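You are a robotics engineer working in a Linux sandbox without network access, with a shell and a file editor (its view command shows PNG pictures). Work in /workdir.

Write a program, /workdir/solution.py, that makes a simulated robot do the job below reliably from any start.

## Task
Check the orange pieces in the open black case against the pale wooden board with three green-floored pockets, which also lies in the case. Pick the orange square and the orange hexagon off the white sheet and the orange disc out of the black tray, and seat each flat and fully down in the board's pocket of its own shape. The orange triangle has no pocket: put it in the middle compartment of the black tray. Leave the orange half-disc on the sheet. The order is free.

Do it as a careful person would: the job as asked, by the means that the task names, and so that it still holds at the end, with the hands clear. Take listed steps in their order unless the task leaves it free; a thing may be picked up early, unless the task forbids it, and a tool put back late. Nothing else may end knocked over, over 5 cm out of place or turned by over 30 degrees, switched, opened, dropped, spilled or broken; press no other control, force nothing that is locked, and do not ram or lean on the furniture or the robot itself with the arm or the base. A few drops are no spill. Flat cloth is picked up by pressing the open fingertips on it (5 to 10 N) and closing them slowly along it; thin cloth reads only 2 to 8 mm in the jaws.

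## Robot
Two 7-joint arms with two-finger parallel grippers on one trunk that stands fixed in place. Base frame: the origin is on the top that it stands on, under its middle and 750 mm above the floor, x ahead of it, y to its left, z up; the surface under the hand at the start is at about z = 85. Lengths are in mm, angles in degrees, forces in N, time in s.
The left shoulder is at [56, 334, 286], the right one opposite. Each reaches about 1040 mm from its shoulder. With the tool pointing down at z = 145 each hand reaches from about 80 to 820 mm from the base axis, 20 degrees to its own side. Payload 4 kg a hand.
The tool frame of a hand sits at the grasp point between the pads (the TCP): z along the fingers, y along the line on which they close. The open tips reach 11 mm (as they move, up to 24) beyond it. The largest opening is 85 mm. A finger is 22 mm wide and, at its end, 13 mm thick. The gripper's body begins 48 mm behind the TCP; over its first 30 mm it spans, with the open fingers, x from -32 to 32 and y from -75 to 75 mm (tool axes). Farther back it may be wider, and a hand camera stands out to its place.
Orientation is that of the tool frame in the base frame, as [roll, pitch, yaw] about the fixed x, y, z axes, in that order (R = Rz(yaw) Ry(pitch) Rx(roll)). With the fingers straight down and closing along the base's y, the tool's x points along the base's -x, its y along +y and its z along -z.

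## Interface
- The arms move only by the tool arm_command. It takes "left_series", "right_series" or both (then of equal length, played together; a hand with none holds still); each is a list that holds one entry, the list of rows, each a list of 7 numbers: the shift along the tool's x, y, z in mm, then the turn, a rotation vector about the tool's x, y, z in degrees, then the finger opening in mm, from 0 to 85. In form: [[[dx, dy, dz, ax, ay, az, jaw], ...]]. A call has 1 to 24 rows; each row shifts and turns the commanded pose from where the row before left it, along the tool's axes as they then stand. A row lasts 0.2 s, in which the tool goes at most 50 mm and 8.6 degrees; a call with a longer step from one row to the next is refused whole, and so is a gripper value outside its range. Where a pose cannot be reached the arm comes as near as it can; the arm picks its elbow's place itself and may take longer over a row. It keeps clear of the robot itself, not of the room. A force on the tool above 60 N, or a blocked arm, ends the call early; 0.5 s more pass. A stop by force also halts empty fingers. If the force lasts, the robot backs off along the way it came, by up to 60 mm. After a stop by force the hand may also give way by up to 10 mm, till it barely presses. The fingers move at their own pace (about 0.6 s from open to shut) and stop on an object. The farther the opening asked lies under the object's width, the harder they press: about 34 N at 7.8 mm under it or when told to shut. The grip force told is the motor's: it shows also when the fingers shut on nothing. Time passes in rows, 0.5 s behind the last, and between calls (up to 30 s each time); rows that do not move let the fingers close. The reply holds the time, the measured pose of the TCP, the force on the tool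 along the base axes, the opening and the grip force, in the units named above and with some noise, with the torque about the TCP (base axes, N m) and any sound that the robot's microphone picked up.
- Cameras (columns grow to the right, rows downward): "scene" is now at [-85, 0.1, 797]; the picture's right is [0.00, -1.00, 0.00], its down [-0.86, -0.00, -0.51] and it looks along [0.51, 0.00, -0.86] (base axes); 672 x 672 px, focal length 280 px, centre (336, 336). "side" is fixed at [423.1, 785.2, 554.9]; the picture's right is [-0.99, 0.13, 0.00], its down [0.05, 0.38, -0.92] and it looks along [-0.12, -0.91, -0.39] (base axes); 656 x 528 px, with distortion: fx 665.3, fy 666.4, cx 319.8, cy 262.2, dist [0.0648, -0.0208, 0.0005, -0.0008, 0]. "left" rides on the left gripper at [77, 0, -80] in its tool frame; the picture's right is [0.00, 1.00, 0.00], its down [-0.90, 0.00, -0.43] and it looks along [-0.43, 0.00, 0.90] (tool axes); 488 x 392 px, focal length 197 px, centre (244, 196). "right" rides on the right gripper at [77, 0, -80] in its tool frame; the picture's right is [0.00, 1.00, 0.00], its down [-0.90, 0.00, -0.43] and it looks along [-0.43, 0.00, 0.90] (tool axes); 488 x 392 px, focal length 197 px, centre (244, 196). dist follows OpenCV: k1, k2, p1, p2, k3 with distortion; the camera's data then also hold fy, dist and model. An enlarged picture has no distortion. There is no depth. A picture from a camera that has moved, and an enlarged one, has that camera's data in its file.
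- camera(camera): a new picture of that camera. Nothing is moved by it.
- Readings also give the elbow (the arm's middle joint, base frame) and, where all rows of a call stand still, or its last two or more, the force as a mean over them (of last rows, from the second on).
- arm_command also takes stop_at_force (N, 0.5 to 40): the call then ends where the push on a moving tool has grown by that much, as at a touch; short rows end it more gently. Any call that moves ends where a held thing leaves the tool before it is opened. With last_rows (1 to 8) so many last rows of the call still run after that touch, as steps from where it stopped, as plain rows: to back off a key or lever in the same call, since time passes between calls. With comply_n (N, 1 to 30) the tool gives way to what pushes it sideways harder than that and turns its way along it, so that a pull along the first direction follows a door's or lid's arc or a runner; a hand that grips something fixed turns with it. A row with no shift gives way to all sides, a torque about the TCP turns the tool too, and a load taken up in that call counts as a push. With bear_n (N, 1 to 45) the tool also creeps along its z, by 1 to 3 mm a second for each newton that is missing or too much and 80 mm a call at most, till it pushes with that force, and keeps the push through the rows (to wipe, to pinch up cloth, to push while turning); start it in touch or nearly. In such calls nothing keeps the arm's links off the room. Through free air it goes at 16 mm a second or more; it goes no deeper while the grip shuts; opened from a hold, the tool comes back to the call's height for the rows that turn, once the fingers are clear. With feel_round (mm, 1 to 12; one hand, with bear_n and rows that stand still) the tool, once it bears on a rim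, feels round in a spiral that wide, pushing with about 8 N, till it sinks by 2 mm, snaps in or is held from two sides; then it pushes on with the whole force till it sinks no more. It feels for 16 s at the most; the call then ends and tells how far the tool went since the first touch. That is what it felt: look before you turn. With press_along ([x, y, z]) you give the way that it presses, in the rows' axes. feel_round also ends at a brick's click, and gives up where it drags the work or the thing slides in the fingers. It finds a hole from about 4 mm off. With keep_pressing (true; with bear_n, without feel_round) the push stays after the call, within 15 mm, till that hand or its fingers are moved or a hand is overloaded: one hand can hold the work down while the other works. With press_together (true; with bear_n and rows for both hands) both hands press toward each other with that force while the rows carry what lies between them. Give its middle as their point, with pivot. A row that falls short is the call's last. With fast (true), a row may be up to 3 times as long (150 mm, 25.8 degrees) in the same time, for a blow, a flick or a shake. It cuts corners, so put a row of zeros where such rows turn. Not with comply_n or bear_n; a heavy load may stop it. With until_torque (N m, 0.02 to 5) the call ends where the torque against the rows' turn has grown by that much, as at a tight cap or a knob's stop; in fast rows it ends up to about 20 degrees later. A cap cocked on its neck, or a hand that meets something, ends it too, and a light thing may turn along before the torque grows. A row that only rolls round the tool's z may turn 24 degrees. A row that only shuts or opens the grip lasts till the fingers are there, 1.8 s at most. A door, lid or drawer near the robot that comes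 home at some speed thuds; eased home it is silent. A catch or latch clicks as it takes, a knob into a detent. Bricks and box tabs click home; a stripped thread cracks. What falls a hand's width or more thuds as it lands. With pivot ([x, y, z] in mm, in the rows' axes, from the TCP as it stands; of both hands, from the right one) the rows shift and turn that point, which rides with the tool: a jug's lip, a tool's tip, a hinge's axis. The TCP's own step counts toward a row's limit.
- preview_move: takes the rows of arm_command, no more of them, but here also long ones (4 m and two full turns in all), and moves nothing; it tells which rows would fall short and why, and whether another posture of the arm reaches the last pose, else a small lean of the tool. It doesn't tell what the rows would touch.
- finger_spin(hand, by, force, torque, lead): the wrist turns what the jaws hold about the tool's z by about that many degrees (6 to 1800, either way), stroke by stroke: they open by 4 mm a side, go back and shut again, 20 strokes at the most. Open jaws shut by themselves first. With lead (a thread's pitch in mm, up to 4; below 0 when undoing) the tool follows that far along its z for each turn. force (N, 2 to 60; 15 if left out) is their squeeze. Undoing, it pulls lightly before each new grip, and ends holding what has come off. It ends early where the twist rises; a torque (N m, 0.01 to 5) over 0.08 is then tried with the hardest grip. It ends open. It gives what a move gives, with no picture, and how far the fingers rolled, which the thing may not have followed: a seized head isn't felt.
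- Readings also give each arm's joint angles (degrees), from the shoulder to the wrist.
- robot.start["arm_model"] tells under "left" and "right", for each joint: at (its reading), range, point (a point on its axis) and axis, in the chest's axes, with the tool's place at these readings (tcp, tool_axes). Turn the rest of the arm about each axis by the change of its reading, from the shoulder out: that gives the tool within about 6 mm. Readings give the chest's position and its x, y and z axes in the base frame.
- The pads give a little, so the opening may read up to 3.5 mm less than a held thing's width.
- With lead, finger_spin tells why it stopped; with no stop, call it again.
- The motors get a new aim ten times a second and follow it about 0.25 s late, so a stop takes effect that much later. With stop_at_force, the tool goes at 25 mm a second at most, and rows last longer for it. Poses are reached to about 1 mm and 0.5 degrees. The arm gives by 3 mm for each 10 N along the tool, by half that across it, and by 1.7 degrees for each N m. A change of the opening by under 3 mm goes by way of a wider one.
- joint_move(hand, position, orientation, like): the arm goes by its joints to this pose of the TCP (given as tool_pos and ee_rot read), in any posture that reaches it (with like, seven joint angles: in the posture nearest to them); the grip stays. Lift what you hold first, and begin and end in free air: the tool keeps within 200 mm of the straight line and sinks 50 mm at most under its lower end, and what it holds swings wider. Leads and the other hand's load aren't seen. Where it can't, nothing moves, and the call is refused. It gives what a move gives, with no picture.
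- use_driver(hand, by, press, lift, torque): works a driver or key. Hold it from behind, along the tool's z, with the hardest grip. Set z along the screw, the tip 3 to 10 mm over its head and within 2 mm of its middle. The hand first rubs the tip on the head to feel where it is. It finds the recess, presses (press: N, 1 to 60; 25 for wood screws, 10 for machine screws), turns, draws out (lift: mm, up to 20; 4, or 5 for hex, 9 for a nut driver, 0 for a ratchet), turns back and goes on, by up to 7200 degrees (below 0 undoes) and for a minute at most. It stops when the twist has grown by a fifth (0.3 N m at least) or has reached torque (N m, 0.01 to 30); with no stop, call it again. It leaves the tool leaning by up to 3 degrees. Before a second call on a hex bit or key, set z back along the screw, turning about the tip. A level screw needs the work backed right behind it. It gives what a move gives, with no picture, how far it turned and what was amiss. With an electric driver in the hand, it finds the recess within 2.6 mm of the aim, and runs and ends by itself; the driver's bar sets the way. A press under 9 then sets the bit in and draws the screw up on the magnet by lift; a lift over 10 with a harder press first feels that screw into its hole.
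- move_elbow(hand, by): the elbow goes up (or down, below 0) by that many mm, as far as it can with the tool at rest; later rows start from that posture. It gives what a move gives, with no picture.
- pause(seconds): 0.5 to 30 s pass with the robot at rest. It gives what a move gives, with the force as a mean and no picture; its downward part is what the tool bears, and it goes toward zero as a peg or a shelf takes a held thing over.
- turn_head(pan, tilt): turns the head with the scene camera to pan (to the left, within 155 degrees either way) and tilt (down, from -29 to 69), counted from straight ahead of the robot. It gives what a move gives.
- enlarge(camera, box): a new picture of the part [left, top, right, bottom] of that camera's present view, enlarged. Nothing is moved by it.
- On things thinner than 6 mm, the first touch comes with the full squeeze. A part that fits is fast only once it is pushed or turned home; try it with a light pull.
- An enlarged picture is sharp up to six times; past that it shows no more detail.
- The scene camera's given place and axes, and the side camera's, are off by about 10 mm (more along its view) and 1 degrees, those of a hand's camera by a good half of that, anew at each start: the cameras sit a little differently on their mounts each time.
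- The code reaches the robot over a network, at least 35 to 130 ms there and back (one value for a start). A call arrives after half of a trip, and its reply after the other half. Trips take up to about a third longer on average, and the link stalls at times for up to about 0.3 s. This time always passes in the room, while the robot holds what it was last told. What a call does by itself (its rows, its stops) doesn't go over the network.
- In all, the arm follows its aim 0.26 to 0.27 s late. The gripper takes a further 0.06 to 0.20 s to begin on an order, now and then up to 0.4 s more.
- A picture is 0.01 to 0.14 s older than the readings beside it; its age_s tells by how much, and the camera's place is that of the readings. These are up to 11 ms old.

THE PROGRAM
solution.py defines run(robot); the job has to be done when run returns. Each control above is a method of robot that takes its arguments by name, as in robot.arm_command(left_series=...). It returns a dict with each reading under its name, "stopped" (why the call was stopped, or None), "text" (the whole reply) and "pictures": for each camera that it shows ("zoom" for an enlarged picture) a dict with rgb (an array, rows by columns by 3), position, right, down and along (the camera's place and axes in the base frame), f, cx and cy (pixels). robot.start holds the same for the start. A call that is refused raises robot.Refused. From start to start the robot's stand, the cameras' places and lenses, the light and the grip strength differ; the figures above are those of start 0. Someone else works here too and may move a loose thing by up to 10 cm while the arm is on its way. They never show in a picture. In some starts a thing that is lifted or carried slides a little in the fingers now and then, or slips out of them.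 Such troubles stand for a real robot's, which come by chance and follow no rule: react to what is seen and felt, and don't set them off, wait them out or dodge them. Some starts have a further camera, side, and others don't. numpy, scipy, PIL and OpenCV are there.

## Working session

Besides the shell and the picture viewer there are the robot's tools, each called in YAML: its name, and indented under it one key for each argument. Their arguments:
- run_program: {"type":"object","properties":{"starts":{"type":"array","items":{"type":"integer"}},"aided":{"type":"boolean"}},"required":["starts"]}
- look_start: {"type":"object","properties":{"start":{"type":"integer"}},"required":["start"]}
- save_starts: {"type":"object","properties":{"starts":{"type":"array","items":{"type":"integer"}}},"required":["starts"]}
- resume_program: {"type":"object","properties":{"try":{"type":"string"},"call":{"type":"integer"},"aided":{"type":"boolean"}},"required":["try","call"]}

Start 0 reads:
time: 0.0
left_tool_pos: [395.6, 234.9, 339.8]
left_ee_rot: [180.0, 0.0, -180.0]
left_force: [0.1, 1.0, -0.3]
left_torque: [0.02, 0.01, 0.0]
left_finger_gap: 85.2
left_gripper_force: 0.0
left_joint angles: [-42.9, 34.0, -97.4, 93.3, 33.7, 91.4, 125.0]
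left_elbow: [219.4, 496.0, 641.0]
right_tool_pos: [347.2, -144.8, 391.5]
right_ee_rot: [-180.0, 0.0, 180.0]
right_force: [0.0, -0.1, 1.1]
right_torque: [-0.02, 0.01, 0.01]
right_finger_gap: 85.1
right_gripper_force: 0.0
right_joint angles: [9.5, 4.9, -25.6, 86.4, 2.2, 89.2, 144.9]
right_elbow: [93.8, -331.8, 704.9]
chest position: [-0.1, 0.1, 286.0]
chest axes: [[1.0, -0.0002, 0.0], [0.0002, 1.0, 0.0], [0.0, 0.0, 1.0]]
head pan, tilt: [0.1, 59.4]
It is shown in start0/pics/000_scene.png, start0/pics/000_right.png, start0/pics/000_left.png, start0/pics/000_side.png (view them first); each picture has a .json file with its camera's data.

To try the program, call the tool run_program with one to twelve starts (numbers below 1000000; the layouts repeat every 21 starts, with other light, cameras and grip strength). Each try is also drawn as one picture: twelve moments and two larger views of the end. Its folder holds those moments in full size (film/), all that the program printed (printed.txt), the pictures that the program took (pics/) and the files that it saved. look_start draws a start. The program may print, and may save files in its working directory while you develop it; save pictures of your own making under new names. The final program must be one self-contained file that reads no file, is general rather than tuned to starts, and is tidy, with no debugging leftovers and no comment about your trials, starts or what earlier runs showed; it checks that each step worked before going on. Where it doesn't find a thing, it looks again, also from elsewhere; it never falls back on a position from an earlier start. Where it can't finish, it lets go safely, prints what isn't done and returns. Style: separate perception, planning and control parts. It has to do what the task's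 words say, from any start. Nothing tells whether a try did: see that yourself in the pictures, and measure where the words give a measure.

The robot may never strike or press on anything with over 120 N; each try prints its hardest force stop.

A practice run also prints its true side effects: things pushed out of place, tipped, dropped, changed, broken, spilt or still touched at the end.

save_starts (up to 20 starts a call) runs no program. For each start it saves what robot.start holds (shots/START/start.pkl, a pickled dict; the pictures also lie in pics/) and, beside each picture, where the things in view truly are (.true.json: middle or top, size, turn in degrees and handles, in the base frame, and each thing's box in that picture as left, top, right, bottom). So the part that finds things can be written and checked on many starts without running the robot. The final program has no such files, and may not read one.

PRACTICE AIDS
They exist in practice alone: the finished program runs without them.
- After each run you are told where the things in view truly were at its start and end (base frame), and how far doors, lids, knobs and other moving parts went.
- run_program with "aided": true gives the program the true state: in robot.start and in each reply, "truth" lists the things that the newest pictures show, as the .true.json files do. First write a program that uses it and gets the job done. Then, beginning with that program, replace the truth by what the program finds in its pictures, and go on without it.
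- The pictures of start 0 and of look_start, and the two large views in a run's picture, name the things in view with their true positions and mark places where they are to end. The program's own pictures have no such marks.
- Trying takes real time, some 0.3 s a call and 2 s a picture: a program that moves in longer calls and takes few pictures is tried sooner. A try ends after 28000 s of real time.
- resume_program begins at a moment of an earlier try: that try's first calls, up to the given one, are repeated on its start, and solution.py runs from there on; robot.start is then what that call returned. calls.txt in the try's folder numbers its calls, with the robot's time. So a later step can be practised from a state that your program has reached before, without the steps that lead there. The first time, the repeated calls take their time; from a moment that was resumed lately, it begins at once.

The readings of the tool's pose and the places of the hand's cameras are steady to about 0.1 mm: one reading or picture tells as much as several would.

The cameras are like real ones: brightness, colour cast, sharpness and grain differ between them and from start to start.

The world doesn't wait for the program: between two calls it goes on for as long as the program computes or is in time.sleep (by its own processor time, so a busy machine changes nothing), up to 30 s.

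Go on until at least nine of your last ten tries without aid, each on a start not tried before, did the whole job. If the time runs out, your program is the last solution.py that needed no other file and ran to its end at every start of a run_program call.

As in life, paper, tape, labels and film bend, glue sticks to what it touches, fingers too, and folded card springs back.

```bash
cd /workdir; ls -laR . | head -50; cat start0/pics/*.json; python3 -V; nproc; free -g
```

```text
.:
total 16
drwxr-xr-x  4 agent agent 4096 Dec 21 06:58 .
drwxr-xr-x 22 root  root  4096 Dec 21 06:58 ..
drwxr-xr-x  2 agent agent 4096 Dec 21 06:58 pics
drwxr-xr-x  3 agent agent 4096 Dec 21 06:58 start0

./pics:
total 8
drwxr-xr-x 2 agent agent 4096 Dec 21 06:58 .
drwxr-xr-x 4 agent agent 4096 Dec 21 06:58 ..

./start0:
total 12
drwxr-xr-x 3 agent agent 4096 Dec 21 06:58 .
drwxr-xr-x 4 agent agent 4096 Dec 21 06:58 ..
drwxr-xr-x 2 agent agent 4096 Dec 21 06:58 pics

./start0/pics:
total 1500
drwxr-xr-x 2 agent agent   4096 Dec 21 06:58 .
drwxr-xr-x 3 agent agent   4096 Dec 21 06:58 ..
-rw-r--r-- 1 agent agent    190 Jan  1  1970 000_left.json
-rw-r--r-- 1 agent agent 246267 Jan  1  1970 000_left.png
-rw-r--r-- 1 agent agent    193 Jan  1  1970 000_right.json
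-rw-r--r-- 1 agent agent 243946 Jan  1  1970 000_right.png
-rw-r--r-- 1 agent agent    190 Jan  1  1970 000_scene.json
-rw-r--r-- 1 agent agent 570290 Jan  1  1970 000_scene.png
-rw-r--r-- 1 agent agent    272 Jan  1  1970 000_side.json
-rw-r--r-- 1 agent agent 439774 Jan  1  1970 000_side.png
{"position": [319.0, 234.1, 420.1], "right": [0.0012, 1.0, 0.0009], "down": [0.902, -0.0015, 0.4317], "along": [0.4317, 0.0003, -0.902], "f": 197.3, "cx": 244.0, "cy": 196.0, "age_s": 0.107}{"position": [270.7, -144.5, 470.8], "right": [0.001, 1.0, 0.0002], "down": [0.9019, -0.0011, 0.4318], "along": [0.4318, -0.0003, -0.9019], "f": 197.3, "cx": 244.0, "cy": 196.0, "age_s": 0.083}{"position": [-85.0, 0.1, 797.0], "right": [0.0007, -1.0, 0.0], "down": [-0.8606, -0.0006, -0.5093], "along": [0.5093, 0.0004, -0.8606], "f": 280.0, "cx": 336.0, "cy": 336.0, "age_s": 0.097}{"position": [423.1, 785.2, 554.9], "right": [-0.9914, 0.1311, 0.0], "down": [0.0505, 0.3817, -0.9229], "along": [-0.121, -0.9149, -0.385], "f": 665.3, "cx": 319.8, "cy": 262.2, "fy": 666.4, "dist": [0.0648, -0.0208, 0.0005, -0.0008, 0], "model": "radial", "age_s": 0.101}Python 3.13.15
2
               total        used        free      shared  buff/cache   available
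Mem:               3           0           3           0           0           3
Swap:              0           0           0
```

View /workdir/start0/pics/000_scene.png

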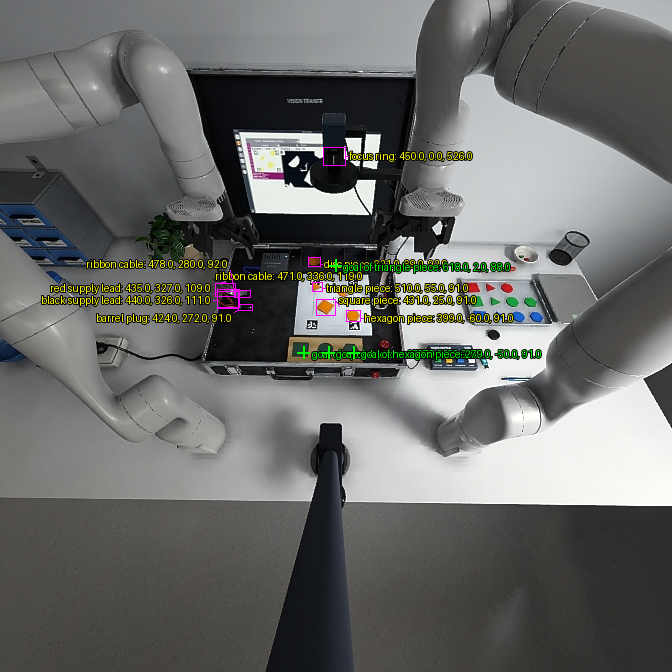

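View /workdir/start0/pics/000_right.png

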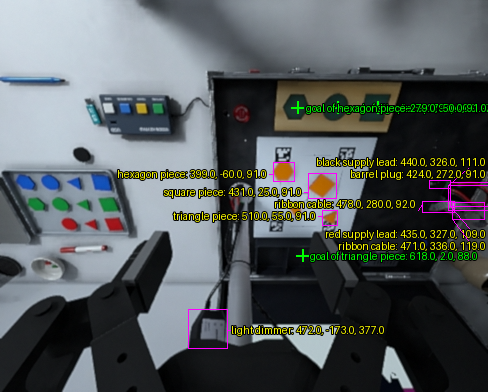

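View /workdir/start0/pics/000_left.png

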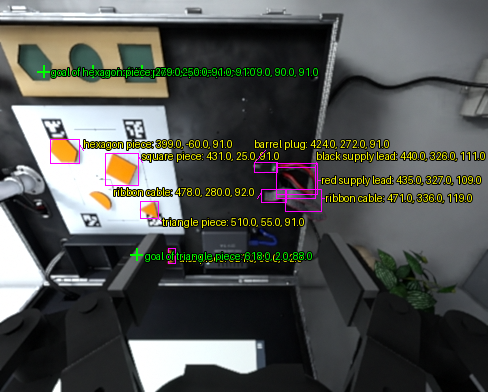

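View /workdir/start0/pics/000_side.png

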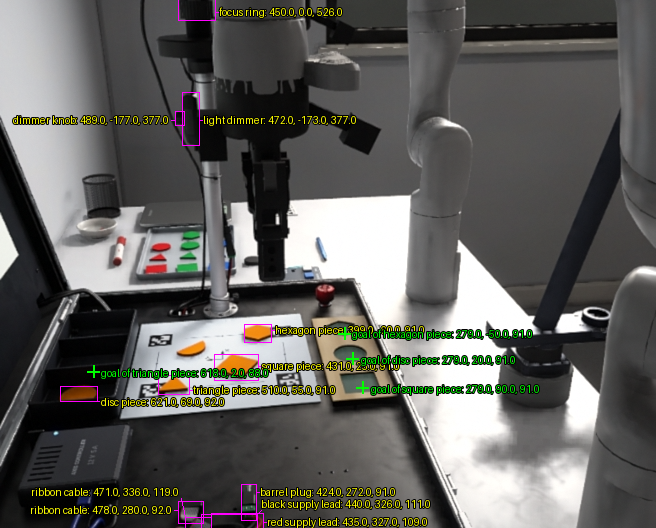

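save_starts:
  starts: [0,1,2,3,4,5,6,7,8,9,10,11,12,13,14,15,16,17,18,19]

```text
shots/0: start.pkl, pics/000_scene.true.json, pics/000_right.true.json, pics/000_left.true.json, pics/000_side.true.json
shots/1: start.pkl, pics/000_scene.true.json, pics/000_right.true.json, pics/000_left.true.json, pics/000_side.true.json
shots/2: start.pkl, pics/000_scene.true.json, pics/000_right.true.json, pics/000_left.true.json, pics/000_side.true.json
shots/3: start.pkl, pics/000_scene.true.json, pics/000_right.true.json, pics/000_left.true.json, pics/000_side.true.json
shots/4: start.pkl, pics/000_scene.true.json, pics/000_right.true.json, pics/000_left.true.json, pics/000_side.true.json
shots/5: start.pkl, pics/000_scene.true.json, pics/000_right.true.json, pics/000_left.true.json, pics/000_side.true.json
shots/6: start.pkl, pics/000_scene.true.json, pics/000_right.true.json, pics/000_left.true.json, pics/000_side.true.json
shots/7: start.pkl, pics/000_scene.true.json, pics/000_right.true.json, pics/000_left.true.json, pics/000_side.true.json
shots/8: start.pkl, pics/000_scene.true.json, pics/000_right.true.json, pics/000_left.true.json, pics/000_side.true.json
shots/9: start.pkl, pics/000_scene.true.json, pics/000_right.true.json, pics/000_left.true.json, pics/000_side.true.json
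shots/10: start.pkl, pics/000_scene.true.json, pics/000_right.true.json, pics/000_left.true.json, pics/000_side.true.json
shots/11: start.pkl, pics/000_scene.true.json, pics/000_right.true.json, pics/000_left.true.json, pics/000_side.true.json
shots/12: start.pkl, pics/000_scene.true.json, pics/000_right.true.json, pics/000_left.true.json, pics/000_side.true.json
shots/13: start.pkl, pics/000_scene.true.json, pics/000_right.true.json, pics/000_left.true.json, pics/000_side.true.json
shots/14: start.pkl, pics/000_scene.true.json, pics/000_right.true.json, pics/000_left.true.json, pics/000_side.true.json
shots/15: start.pkl, pics/000_scene.true.json, pics/000_right.true.json, pics/000_left.true.json, pics/000_side.true.json
shots/16: start.pkl, pics/000_scene.true.json, pics/000_right.true.json, pics/000_left.true.json, pics/000_side.true.json
shots/17: start.pkl, pics/000_scene.true.json, pics/000_right.true.json, pics/000_left.true.json, pics/000_side.true.json
shots/18: start.pkl, pics/000_scene.true.json, pics/000_right.true.json, pics/000_left.true.json, pics/000_side.true.json
shots/19: start.pkl, pics/000_scene.true.json, pics/000_right.true.json, pics/000_left.true.json, pics/000_side.true.json
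```

```bash
cd /workdir; ls shots/0 shots/0/pics; for c in scene left right side; do cat shots/0/pics/000_$c.true.json; echo; done; python3 -c "
import pickle
d=pickle.load(open('shots/0/start.pkl','rb'))
for k,v in d.items():
    if k=='pictures':
        for n,p in v.items(): print(n,{a:(b.shape if a=='rgb' else b) for a,b in p.items()})
    else: print(k,v)
"; python3 -c "import cv2,scipy,numpy;print(cv2.__version__,scipy.__version__,numpy.__version__)"; pip list 2>/dev/null
```

```text
shots/0:
pics
start.pkl

shots/0/pics:
000_left.json
000_left.png
000_left.true.json
000_right.json
000_right.png
000_right.true.json
000_scene.json
000_scene.png
000_scene.true.json
000_side.json
000_side.png
000_side.true.json
{"time_s": 0.0, "things": [{"name": "triangle piece", "centre": [510.0, 55.0, 91.0], "size": [32.0, 37.0, 5.0], "yaw": -90.0, "tilt": 0, "foot_top_z": [88.0, 93.0], "box": [312, 282, 322, 291]}, {"name": "sorting tray middle compartment", "top": [618.0, 2.0, 88.0], "size": [68.0, 88.0], "yaw": -90.0}, {"name": "square piece", "centre": [431.0, 25.0, 91.0], "size": [41.0, 41.0, 5.0], "yaw": -123.0, "tilt": 0, "foot_top_z": [88.0, 93.0], "box": [316, 299, 335, 315]}, {"name": "shape board square pocket", "top": [279.0, 90.0, 91.0], "size": [45.0, 45.0], "yaw": -90.0}, {"name": "disc piece", "centre": [621.0, 69.0, 92.0], "size": [41.0, 41.0, 5.0], "yaw": -90.0, "tilt": 0, "foot_top_z": [89.0, 94.0], "box": [308, 257, 320, 266]}, {"name": "shape board disc pocket", "top": [279.0, 20.0, 91.0], "size": [45.0, 45.0], "yaw": -90.0}, {"name": "hexagon piece", "centre": [399.0, -60.0, 91.0], "size": [44.0, 38.0, 5.0], "yaw": -90.0, "tilt": 0, "foot_top_z": [88.0, 93.0], "box": [346, 310, 360, 321]}, {"name": "shape board hexagon pocket", "top": [279.0, -50.0, 91.0], "size":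 [45.0, 45.0], "yaw": -90.0}, {"name": "light dimmer", "centre": [472.0, -173.0, 377.0], "moves": "turns", "axis": [0.0, 0.23, 0.97], "pivot": [472.0, -181.0, 342.0], "now": 0.0, "shut_open": [0.0, 50.0]}, {"name": "dimmer knob", "centre": [489.0, -177.0, 377.0], "handles": [[491.0, -178.0, 377.0]], "moves": "turns", "axis": [-0.97, 0.24, 0.0], "pivot": [483.0, -176.0, 377.0], "now": 180.0, "shut_open": [0.0, 270.0]}, {"name": "focus ring", "centre": [450.0, 0.0, 526.0], "handles": [[450.0, 0.0, 526.0]], "moves": "turns", "axis": [0.0, 0.0, 1.0], "pivot": [450.0, 0.0, 526.0], "now": 0.0, "shut_open": [-60.0, 60.0], "box": [323, 147, 345, 165]}, {"name": "black supply lead", "centre": [440.0, 326.0, 111.0], "corners": [[466.0, 345.0, 123.0], [440.0, 347.0, 126.0], [420.0, 319.0, 111.0], [428.0, 290.0, 91.0]], "top_z": 127.0, "box": [217, 289, 239, 307]}, {"name": "red supply lead", "centre": [435.0, 327.0, 109.0], "corners": [[460.0, 347.0, 120.0], [447.0, 352.0, 123.0], [415.0, 316.0, 107.0], [422.0, 290.0, 91.0]], "top_z": 123.0, "box": [217, 291, 238, 308]}, {"name": "barrel plug", "centre": [424.0, 272.0, 91.0], "size": [38.0, 14.0, 12.0], "yaw": -93.0, "tilt": 0, "foot_top_z": [85.0, 97.0], "box": [238, 304, 252, 310]}, {"name": "ribbon cable", "centre": [471.0, 336.0, 119.0], "moves": "turns", "axis": [0.25, -0.14, 0.96], "pivot": [487.0, 366.0, 121.0], "now": 0.0, "shut_open": [-70.0, 70.0], "box": [215, 283, 235, 296]}, {"name": "ribbon cable", "centre": [478.0, 280.0, 92.0], "moves": "turns", "axis": [0.9, -0.15, 0.41], "pivot": [467.0, 309.0, 106.0], "now": 0.0, "shut_open": [-70.0, 70.0], "box": [234, 290, 250, 297]}]}
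{"time_s": 0.0, "things": [{"name": "triangle piece", "centre": [510.0, 55.0, 91.0], "size": [32.0, 37.0, 5.0], "yaw": -90.0, "tilt": 0, "foot_top_z": [88.0, 93.0], "box": [140, 201, 158, 218]}, {"name": "sorting tray middle compartment", "top": [618.0, 2.0, 88.0], "size": [68.0, 88.0], "yaw": -90.0}, {"name": "square piece", "centre": [431.0, 25.0, 91.0], "size": [41.0, 41.0, 5.0], "yaw": -123.0, "tilt": 0, "foot_top_z": [88.0, 93.0], "box": [105, 153, 138, 185]}, {"name": "shape board square pocket", "top": [279.0, 90.0, 91.0], "size": [45.0, 45.0], "yaw": -90.0}, {"name": "disc piece", "centre": [621.0, 69.0, 92.0], "size": [41.0, 41.0, 5.0], "yaw": -90.0, "tilt": 0, "foot_top_z": [89.0, 94.0], "box": [168, 248, 175, 263]}, {"name": "shape board disc pocket", "top": [279.0, 20.0, 91.0], "size": [45.0, 45.0], "yaw": -90.0}, {"name": "hexagon piece", "centre": [399.0, -60.0, 91.0], "size": [44.0, 38.0, 5.0], "yaw": -90.0, "tilt": 0, "foot_top_z": [88.0, 93.0], "box": [50, 139, 79, 163]}, {"name": "shape board hexagon pocket", "top": [279.0, -50.0, 91.0], "size": [45.0, 45.0], "yaw": -90.0}, {"name": "light dimmer", "centre": [472.0, -173.0, 377.0], "moves": "turns", "axis": [0.0, 0.23, 0.97], "pivot": [472.0, -181.0, 342.0], "now": 0.0, "shut_open": [0.0, 50.0]}, {"name": "dimmer knob", "centre": [489.0, -177.0, 377.0], "handles": [[491.0, -178.0, 377.0]], "moves": "turns", "axis": [-0.97, 0.24, 0.0], "pivot": [483.0, -176.0, 377.0], "now": 180.0, "shut_open": [0.0, 270.0]}, {"name": "focus ring", "centre": [450.0, 0.0, 526.0], "handles": [[450.0, 0.0, 526.0]], "moves": "turns", "axis": [0.0, 0.0, 1.0], "pivot": [450.0, 0.0, 526.0], "now": 0.0, "shut_open": [-60.0, 60.0]}, {"name": "black supply lead", "centre": [440.0, 326.0, 111.0], "corners": [[466.0, 345.0, 123.0],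 [440.0, 347.0, 126.0], [420.0, 319.0, 111.0], [428.0, 290.0, 91.0]], "top_z": 127.0, "box": [276, 167, 315, 198]}, {"name": "red supply lead", "centre": [435.0, 327.0, 109.0], "corners": [[460.0, 347.0, 120.0], [447.0, 352.0, 123.0], [415.0, 316.0, 107.0], [422.0, 290.0, 91.0]], "top_z": 123.0, "box": [276, 163, 317, 194]}, {"name": "barrel plug", "centre": [424.0, 272.0, 91.0], "size": [38.0, 14.0, 12.0], "yaw": -93.0, "tilt": 0, "foot_top_z": [85.0, 97.0], "box": [254, 162, 277, 172]}, {"name": "ribbon cable", "centre": [471.0, 336.0, 119.0], "moves": "turns", "axis": [0.25, -0.14, 0.96], "pivot": [487.0, 366.0, 121.0], "now": 0.0, "shut_open": [-70.0, 70.0], "box": [285, 189, 321, 211]}, {"name": "ribbon cable", "centre": [478.0, 280.0, 92.0], "moves": "turns", "axis": [0.9, -0.15, 0.41], "pivot": [467.0, 309.0, 106.0], "now": 0.0, "shut_open": [-70.0, 70.0], "box": [261, 189, 286, 202]}]}
{"time_s": 0.0, "things": [{"name": "triangle piece", "centre": [510.0, 55.0, 91.0], "size": [32.0, 37.0, 5.0], "yaw": -90.0, "tilt": 0, "foot_top_z": [88.0, 93.0], "box": [322, 210, 337, 225]}, {"name": "sorting tray middle compartment", "top": [618.0, 2.0, 88.0], "size": [68.0, 88.0], "yaw": -90.0}, {"name": "square piece", "centre": [431.0, 25.0, 91.0], "size": [41.0, 41.0, 5.0], "yaw": -123.0, "tilt": 0, "foot_top_z": [88.0, 93.0], "box": [308, 173, 336, 198]}, {"name": "shape board square pocket", "top": [279.0, 90.0, 91.0], "size": [45.0, 45.0], "yaw": -90.0}, {"name": "disc piece", "centre": [621.0, 69.0, 92.0], "size": [41.0, 41.0, 5.0], "yaw": -90.0, "tilt": 0, "foot_top_z": [89.0, 94.0]}, {"name": "shape board disc pocket", "top": [279.0, 20.0, 91.0], "size": [45.0, 45.0], "yaw": -90.0}, {"name": "hexagon piece", "centre": [399.0, -60.0, 91.0], "size": [44.0, 38.0, 5.0],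 "yaw": -90.0, "tilt": 0, "foot_top_z": [88.0, 93.0], "box": [273, 162, 294, 181]}, {"name": "shape board hexagon pocket", "top": [279.0, -50.0, 91.0], "size": [45.0, 45.0], "yaw": -90.0}, {"name": "light dimmer", "centre": [472.0, -173.0, 377.0], "moves": "turns", "axis": [0.0, 0.23, 0.97], "pivot": [472.0, -181.0, 342.0], "now": 0.0, "shut_open": [0.0, 50.0], "box": [188, 309, 227, 348]}, {"name": "dimmer knob", "centre": [489.0, -177.0, 377.0], "handles": [[491.0, -178.0, 377.0]], "moves": "turns", "axis": [-0.97, 0.24, 0.0], "pivot": [483.0, -176.0, 377.0], "now": 180.0, "shut_open": [0.0, 270.0]}, {"name": "focus ring", "centre": [450.0, 0.0, 526.0], "handles": [[450.0, 0.0, 526.0]], "moves": "turns", "axis": [0.0, 0.0, 1.0], "pivot": [450.0, 0.0, 526.0], "now": 0.0, "shut_open": [-60.0, 60.0]}, {"name": "black supply lead", "centre": [440.0, 326.0, 111.0], "corners": [[466.0, 345.0, 123.0], [440.0, 347.0, 126.0], [420.0, 319.0, 111.0], [428.0, 290.0, 91.0]], "top_z": 127.0, "box": [448, 185, 488, 210]}, {"name": "red supply lead", "centre": [435.0, 327.0, 109.0], "corners": [[460.0, 347.0, 120.0], [447.0, 352.0, 123.0], [415.0, 316.0, 107.0], [422.0, 290.0, 91.0]], "top_z": 123.0, "box": [450, 182, 488, 206]}, {"name": "barrel plug", "centre": [424.0, 272.0, 91.0], "size": [38.0, 14.0, 12.0], "yaw": -93.0, "tilt": 0, "foot_top_z": [85.0, 97.0], "box": [429, 180, 450, 188]}, {"name": "ribbon cable", "centre": [471.0, 336.0, 119.0], "moves": "turns", "axis": [0.25, -0.14, 0.96], "pivot": [487.0, 366.0, 121.0], "now": 0.0, "shut_open": [-70.0, 70.0], "box": [452, 202, 484, 219]}, {"name": "ribbon cable", "centre": [478.0, 280.0, 92.0], "moves": "turns", "axis": [0.9, -0.15, 0.41], "pivot": [467.0, 309.0, 106.0], "now": 0.0, "shut_open": [-70.0, 70.0], "box": [422, 201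, 454, 212]}]}
{"time_s": 0.0, "things": [{"name": "triangle piece", "centre": [510.0, 55.0, 91.0], "size": [32.0, 37.0, 5.0], "yaw": -90.0, "tilt": 0, "foot_top_z": [88.0, 93.0], "box": [158, 375, 189, 394]}, {"name": "sorting tray middle compartment", "top": [618.0, 2.0, 88.0], "size": [68.0, 88.0], "yaw": -90.0}, {"name": "square piece", "centre": [431.0, 25.0, 91.0], "size": [41.0, 41.0, 5.0], "yaw": -123.0, "tilt": 0, "foot_top_z": [88.0, 93.0], "box": [214, 354, 258, 380]}, {"name": "shape board square pocket", "top": [279.0, 90.0, 91.0], "size": [45.0, 45.0], "yaw": -90.0}, {"name": "disc piece", "centre": [621.0, 69.0, 92.0], "size": [41.0, 41.0, 5.0], "yaw": -90.0, "tilt": 0, "foot_top_z": [89.0, 94.0], "box": [60, 386, 97, 401]}, {"name": "shape board disc pocket", "top": [279.0, 20.0, 91.0], "size": [45.0, 45.0], "yaw": -90.0}, {"name": "hexagon piece", "centre": [399.0, -60.0, 91.0], "size": [44.0, 38.0, 5.0], "yaw": -90.0, "tilt": 0, "foot_top_z": [88.0, 93.0], "box": [244, 324, 271, 342]}, {"name": "shape board hexagon pocket", "top": [279.0, -50.0, 91.0], "size": [45.0, 45.0], "yaw": -90.0}, {"name": "light dimmer", "centre": [472.0, -173.0, 377.0], "moves": "turns", "axis": [0.0, 0.23, 0.97], "pivot": [472.0, -181.0, 342.0], "now": 0.0, "shut_open": [0.0, 50.0], "box": [182, 92, 199, 145]}, {"name": "dimmer knob", "centre": [489.0, -177.0, 377.0], "handles": [[491.0, -178.0, 377.0]], "moves": "turns", "axis": [-0.97, 0.24, 0.0], "pivot": [483.0, -176.0, 377.0], "now": 180.0, "shut_open": [0.0, 270.0], "box": [175, 111, 184, 125]}, {"name": "focus ring", "centre": [450.0, 0.0, 526.0], "handles": [[450.0, 0.0, 526.0]], "moves": "turns", "axis": [0.0, 0.0, 1.0], "pivot": [450.0, 0.0, 526.0], "now": 0.0, "shut_open": [-60.0, 60.0], "box": [178, -1, 215, 20]},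 {"name": "black supply lead", "centre": [440.0, 326.0, 111.0], "corners": [[466.0, 345.0, 123.0], [440.0, 347.0, 126.0], [420.0, 319.0, 111.0], [428.0, 290.0, 91.0]], "top_z": 127.0, "box": [201, 514, 257, 535]}, {"name": "red supply lead", "centre": [435.0, 327.0, 109.0], "corners": [[460.0, 347.0, 120.0], [447.0, 352.0, 123.0], [415.0, 316.0, 107.0], [422.0, 290.0, 91.0]], "top_z": 123.0, "box": [211, 513, 263, 535]}, {"name": "barrel plug", "centre": [424.0, 272.0, 91.0], "size": [38.0, 14.0, 12.0], "yaw": -93.0, "tilt": 0, "foot_top_z": [85.0, 97.0], "box": [241, 484, 256, 520]}, {"name": "ribbon cable", "centre": [471.0, 336.0, 119.0], "moves": "turns", "axis": [0.25, -0.14, 0.96], "pivot": [487.0, 366.0, 121.0], "now": 0.0, "shut_open": [-70.0, 70.0], "box": [185, 517, 211, 536]}, {"name": "ribbon cable", "centre": [478.0, 280.0, 92.0], "moves": "turns", "axis": [0.9, -0.15, 0.41], "pivot": [467.0, 309.0, 106.0], "now": 0.0, "shut_open": [-70.0, 70.0], "box": [178, 501, 203, 523]}]}
stopped None
text time: 0.0
left_tool_pos: [395.6, 234.9, 339.8]
left_ee_rot: [180.0, 0.0, -180.0]
left_force: [0.1, 1.0, -0.3]
left_torque: [0.02, 0.01, 0.0]
left_finger_gap: 85.2
left_gripper_force: 0.0
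left_joint angles: [-42.9, 34.0, -97.4, 93.3, 33.7, 91.4, 125.0]
left_elbow: [219.4, 496.0, 641.0]
right_tool_pos: [347.2, -144.8, 391.5]
right_ee_rot: [-180.0, 0.0, 180.0]
right_force: [0.0, -0.1, 1.1]
right_torque: [-0.02, 0.01, 0.01]
right_finger_gap: 85.1
right_gripper_force: 0.0
right_joint angles: [9.5, 4.9, -25.6, 86.4, 2.2, 89.2, 144.9]
right_elbow: [93.8, -331.8, 704.9]
chest position: [-0.1, 0.1, 286.0]
chest axes: [[1.0, -0.0002, 0.0], [0.0002, 1.0, 0.0], [0.0, 0.0, 1.0]]
head pan, tilt: [0.1, 59.4]
time 0.0
left_tool_pos [395.6, 234.9, 339.8]
left_ee_rot [180.0, 0.0, -180.0]
left_force [0.1, 1.0, -0.3]
left_torque [0.02, 0.01, 0.0]
left_finger_gap 85.2
left_gripper_force 0.0
left_joint angles [-42.9, 34.0, -97.4, 93.3, 33.7, 91.4, 125.0]
left_elbow [219.4, 496.0, 641.0]
right_tool_pos [347.2, -144.8, 391.5]
right_ee_rot [-180.0, 0.0, 180.0]
right_force [0.0, -0.1, 1.1]
right_torque [-0.02, 0.01, 0.01]
right_finger_gap 85.1
right_gripper_force 0.0
right_joint angles [9.5, 4.9, -25.6, 86.4, 2.2, 89.2, 144.9]
right_elbow [93.8, -331.8, 704.9]
chest position [-0.1, 0.1, 286.0]
chest axes [[1.0, -0.0002, 0.0], [0.0002, 1.0, 0.0], [0.0, 0.0, 1.0]]
head pan, tilt [0.1, 59.4]
scene {'position': array([-8.50e+01,  1.00e-01,  7.97e+02]), 'right': array([ 7.e-04, -1.e+00,  0.e+00]), 'down': array([-8.606e-01, -6.000e-04, -5.093e-01]), 'along': array([ 5.093e-01,  4.000e-04, -8.606e-01]), 'f': 280.0, 'cx': 336.0, 'cy': 336.0, 'age_s': 0.097, 'rgb': (672, 672, 3)}
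right {'position': array([ 270.7, -144.5,  470.8]), 'right': array([1.e-03, 1.e+00, 2.e-04]), 'down': array([ 0.9019, -0.0011,  0.4318]), 'along': array([ 4.318e-01, -3.000e-04, -9.019e-01]), 'f': 197.3, 'cx': 244.0, 'cy': 196.0, 'age_s': 0.083, 'rgb': (392, 488, 3)}
left {'position': array([319. , 234.1, 420.1]), 'right': array([1.2e-03, 1.0e+00, 9.0e-04]), 'down': array([ 0.902 , -0.0015,  0.4317]), 'along': array([ 4.317e-01,  3.000e-04, -9.020e-01]), 'f': 197.3, 'cx': 244.0, 'cy': 196.0, 'age_s': 0.107, 'rgb': (392, 488, 3)}
side {'position': array([423.1, 785.2, 554.9]), 'right': array([-0.9914,  0.1311,  0.    ]), 'down': array([ 0.0505,  0.3817, -0.9229]), 'along': array([-0.121 , -0.9149, -0.385 ]), 'f': 665.3, 'cx': 319.8, 'cy': 262.2, 'fy': 666.4, 'dist': array([ 0.0648, -0.0208,  0.0005, -0.0008,  0.    ]), 'model': 'radial', 'age_s': 0.101, 'rgb': (528, 656, 3)}
arm_model {'left': {'at': [-42.87, 33.99, -97.36, 93.27, 33.69, 91.38, 124.95], 'range': [[-175.0, 175.0], [-126.0, 126.0], [-175.0, 175.0], [2.0, 145.0], [-175.0, 175.0], [-117.0, 117.0], [-175.0, 175.0]], 'point': [[60.0, 330.0, -128.3], [56.3, 333.9, 0.0], [138.2, 418.6, 174.5], [220.0, 495.7, 352.5], [334.9, 321.9, 361.0], [395.5, 235.0, 363.6], [395.3, 234.9, 196.1]], 'axis': [[0.0, 0.0, -1.0], [-0.6803, 0.7329, 0.0], [0.4097, 0.3803, 0.8292], [0.6898, 0.4656, -0.5544], [0.5726, -0.8195, 0.0242], [0.8197, 0.5728, 0.0001], [0.0002, 0.0, -1.0]], 'slides': [False, False, False, False, False, False, False], 'tcp': [395.4, 234.9, 54.1], 'tool_axes': [[-1.0, 0.0001, -0.0002], [0.0001, 1.0, 0.0], [0.0002, 0.0, -1.0]]}, 'right': {'at': [9.48, 4.9, -25.64, 86.39, 2.16, 89.19, 144.92], 'range': [[-175.0, 175.0], [-126.0, 126.0], [-175.0, 175.0], [2.0, 145.0], [-175.0, 175.0], [-117.0, 117.0], [-175.0, 175.0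]], 'point': [[60.0, -330.0, -128.3], [60.9, -335.3, 0.0], [79.7, -338.6, 209.6], [93.7, -330.5, 419.5], [260.7, -205.5, 416.8], [347.2, -144.5, 415.3], [347.2, -144.4, 247.8]], 'axis': [[0.0, 0.0, 1.0], [-0.1647, 0.9863, 0.0], [-0.0843, -0.0141, -0.9963], [-0.5738, 0.8182, 0.037], [-0.8184, -0.5745, 0.0142], [-0.5746, 0.8184, -0.0007], [-0.0004, 0.0005, 1.0]], 'slides': [False, False, False, False, False, False, False], 'tcp': [347.3, -144.5, 105.8], 'tool_axes': [[-1.0, 0.0002, -0.0004], [0.0002, 1.0, -0.0005], [0.0004, -0.0005, -1.0]]}}
4.12.0 1.16.1 2.3.5
```

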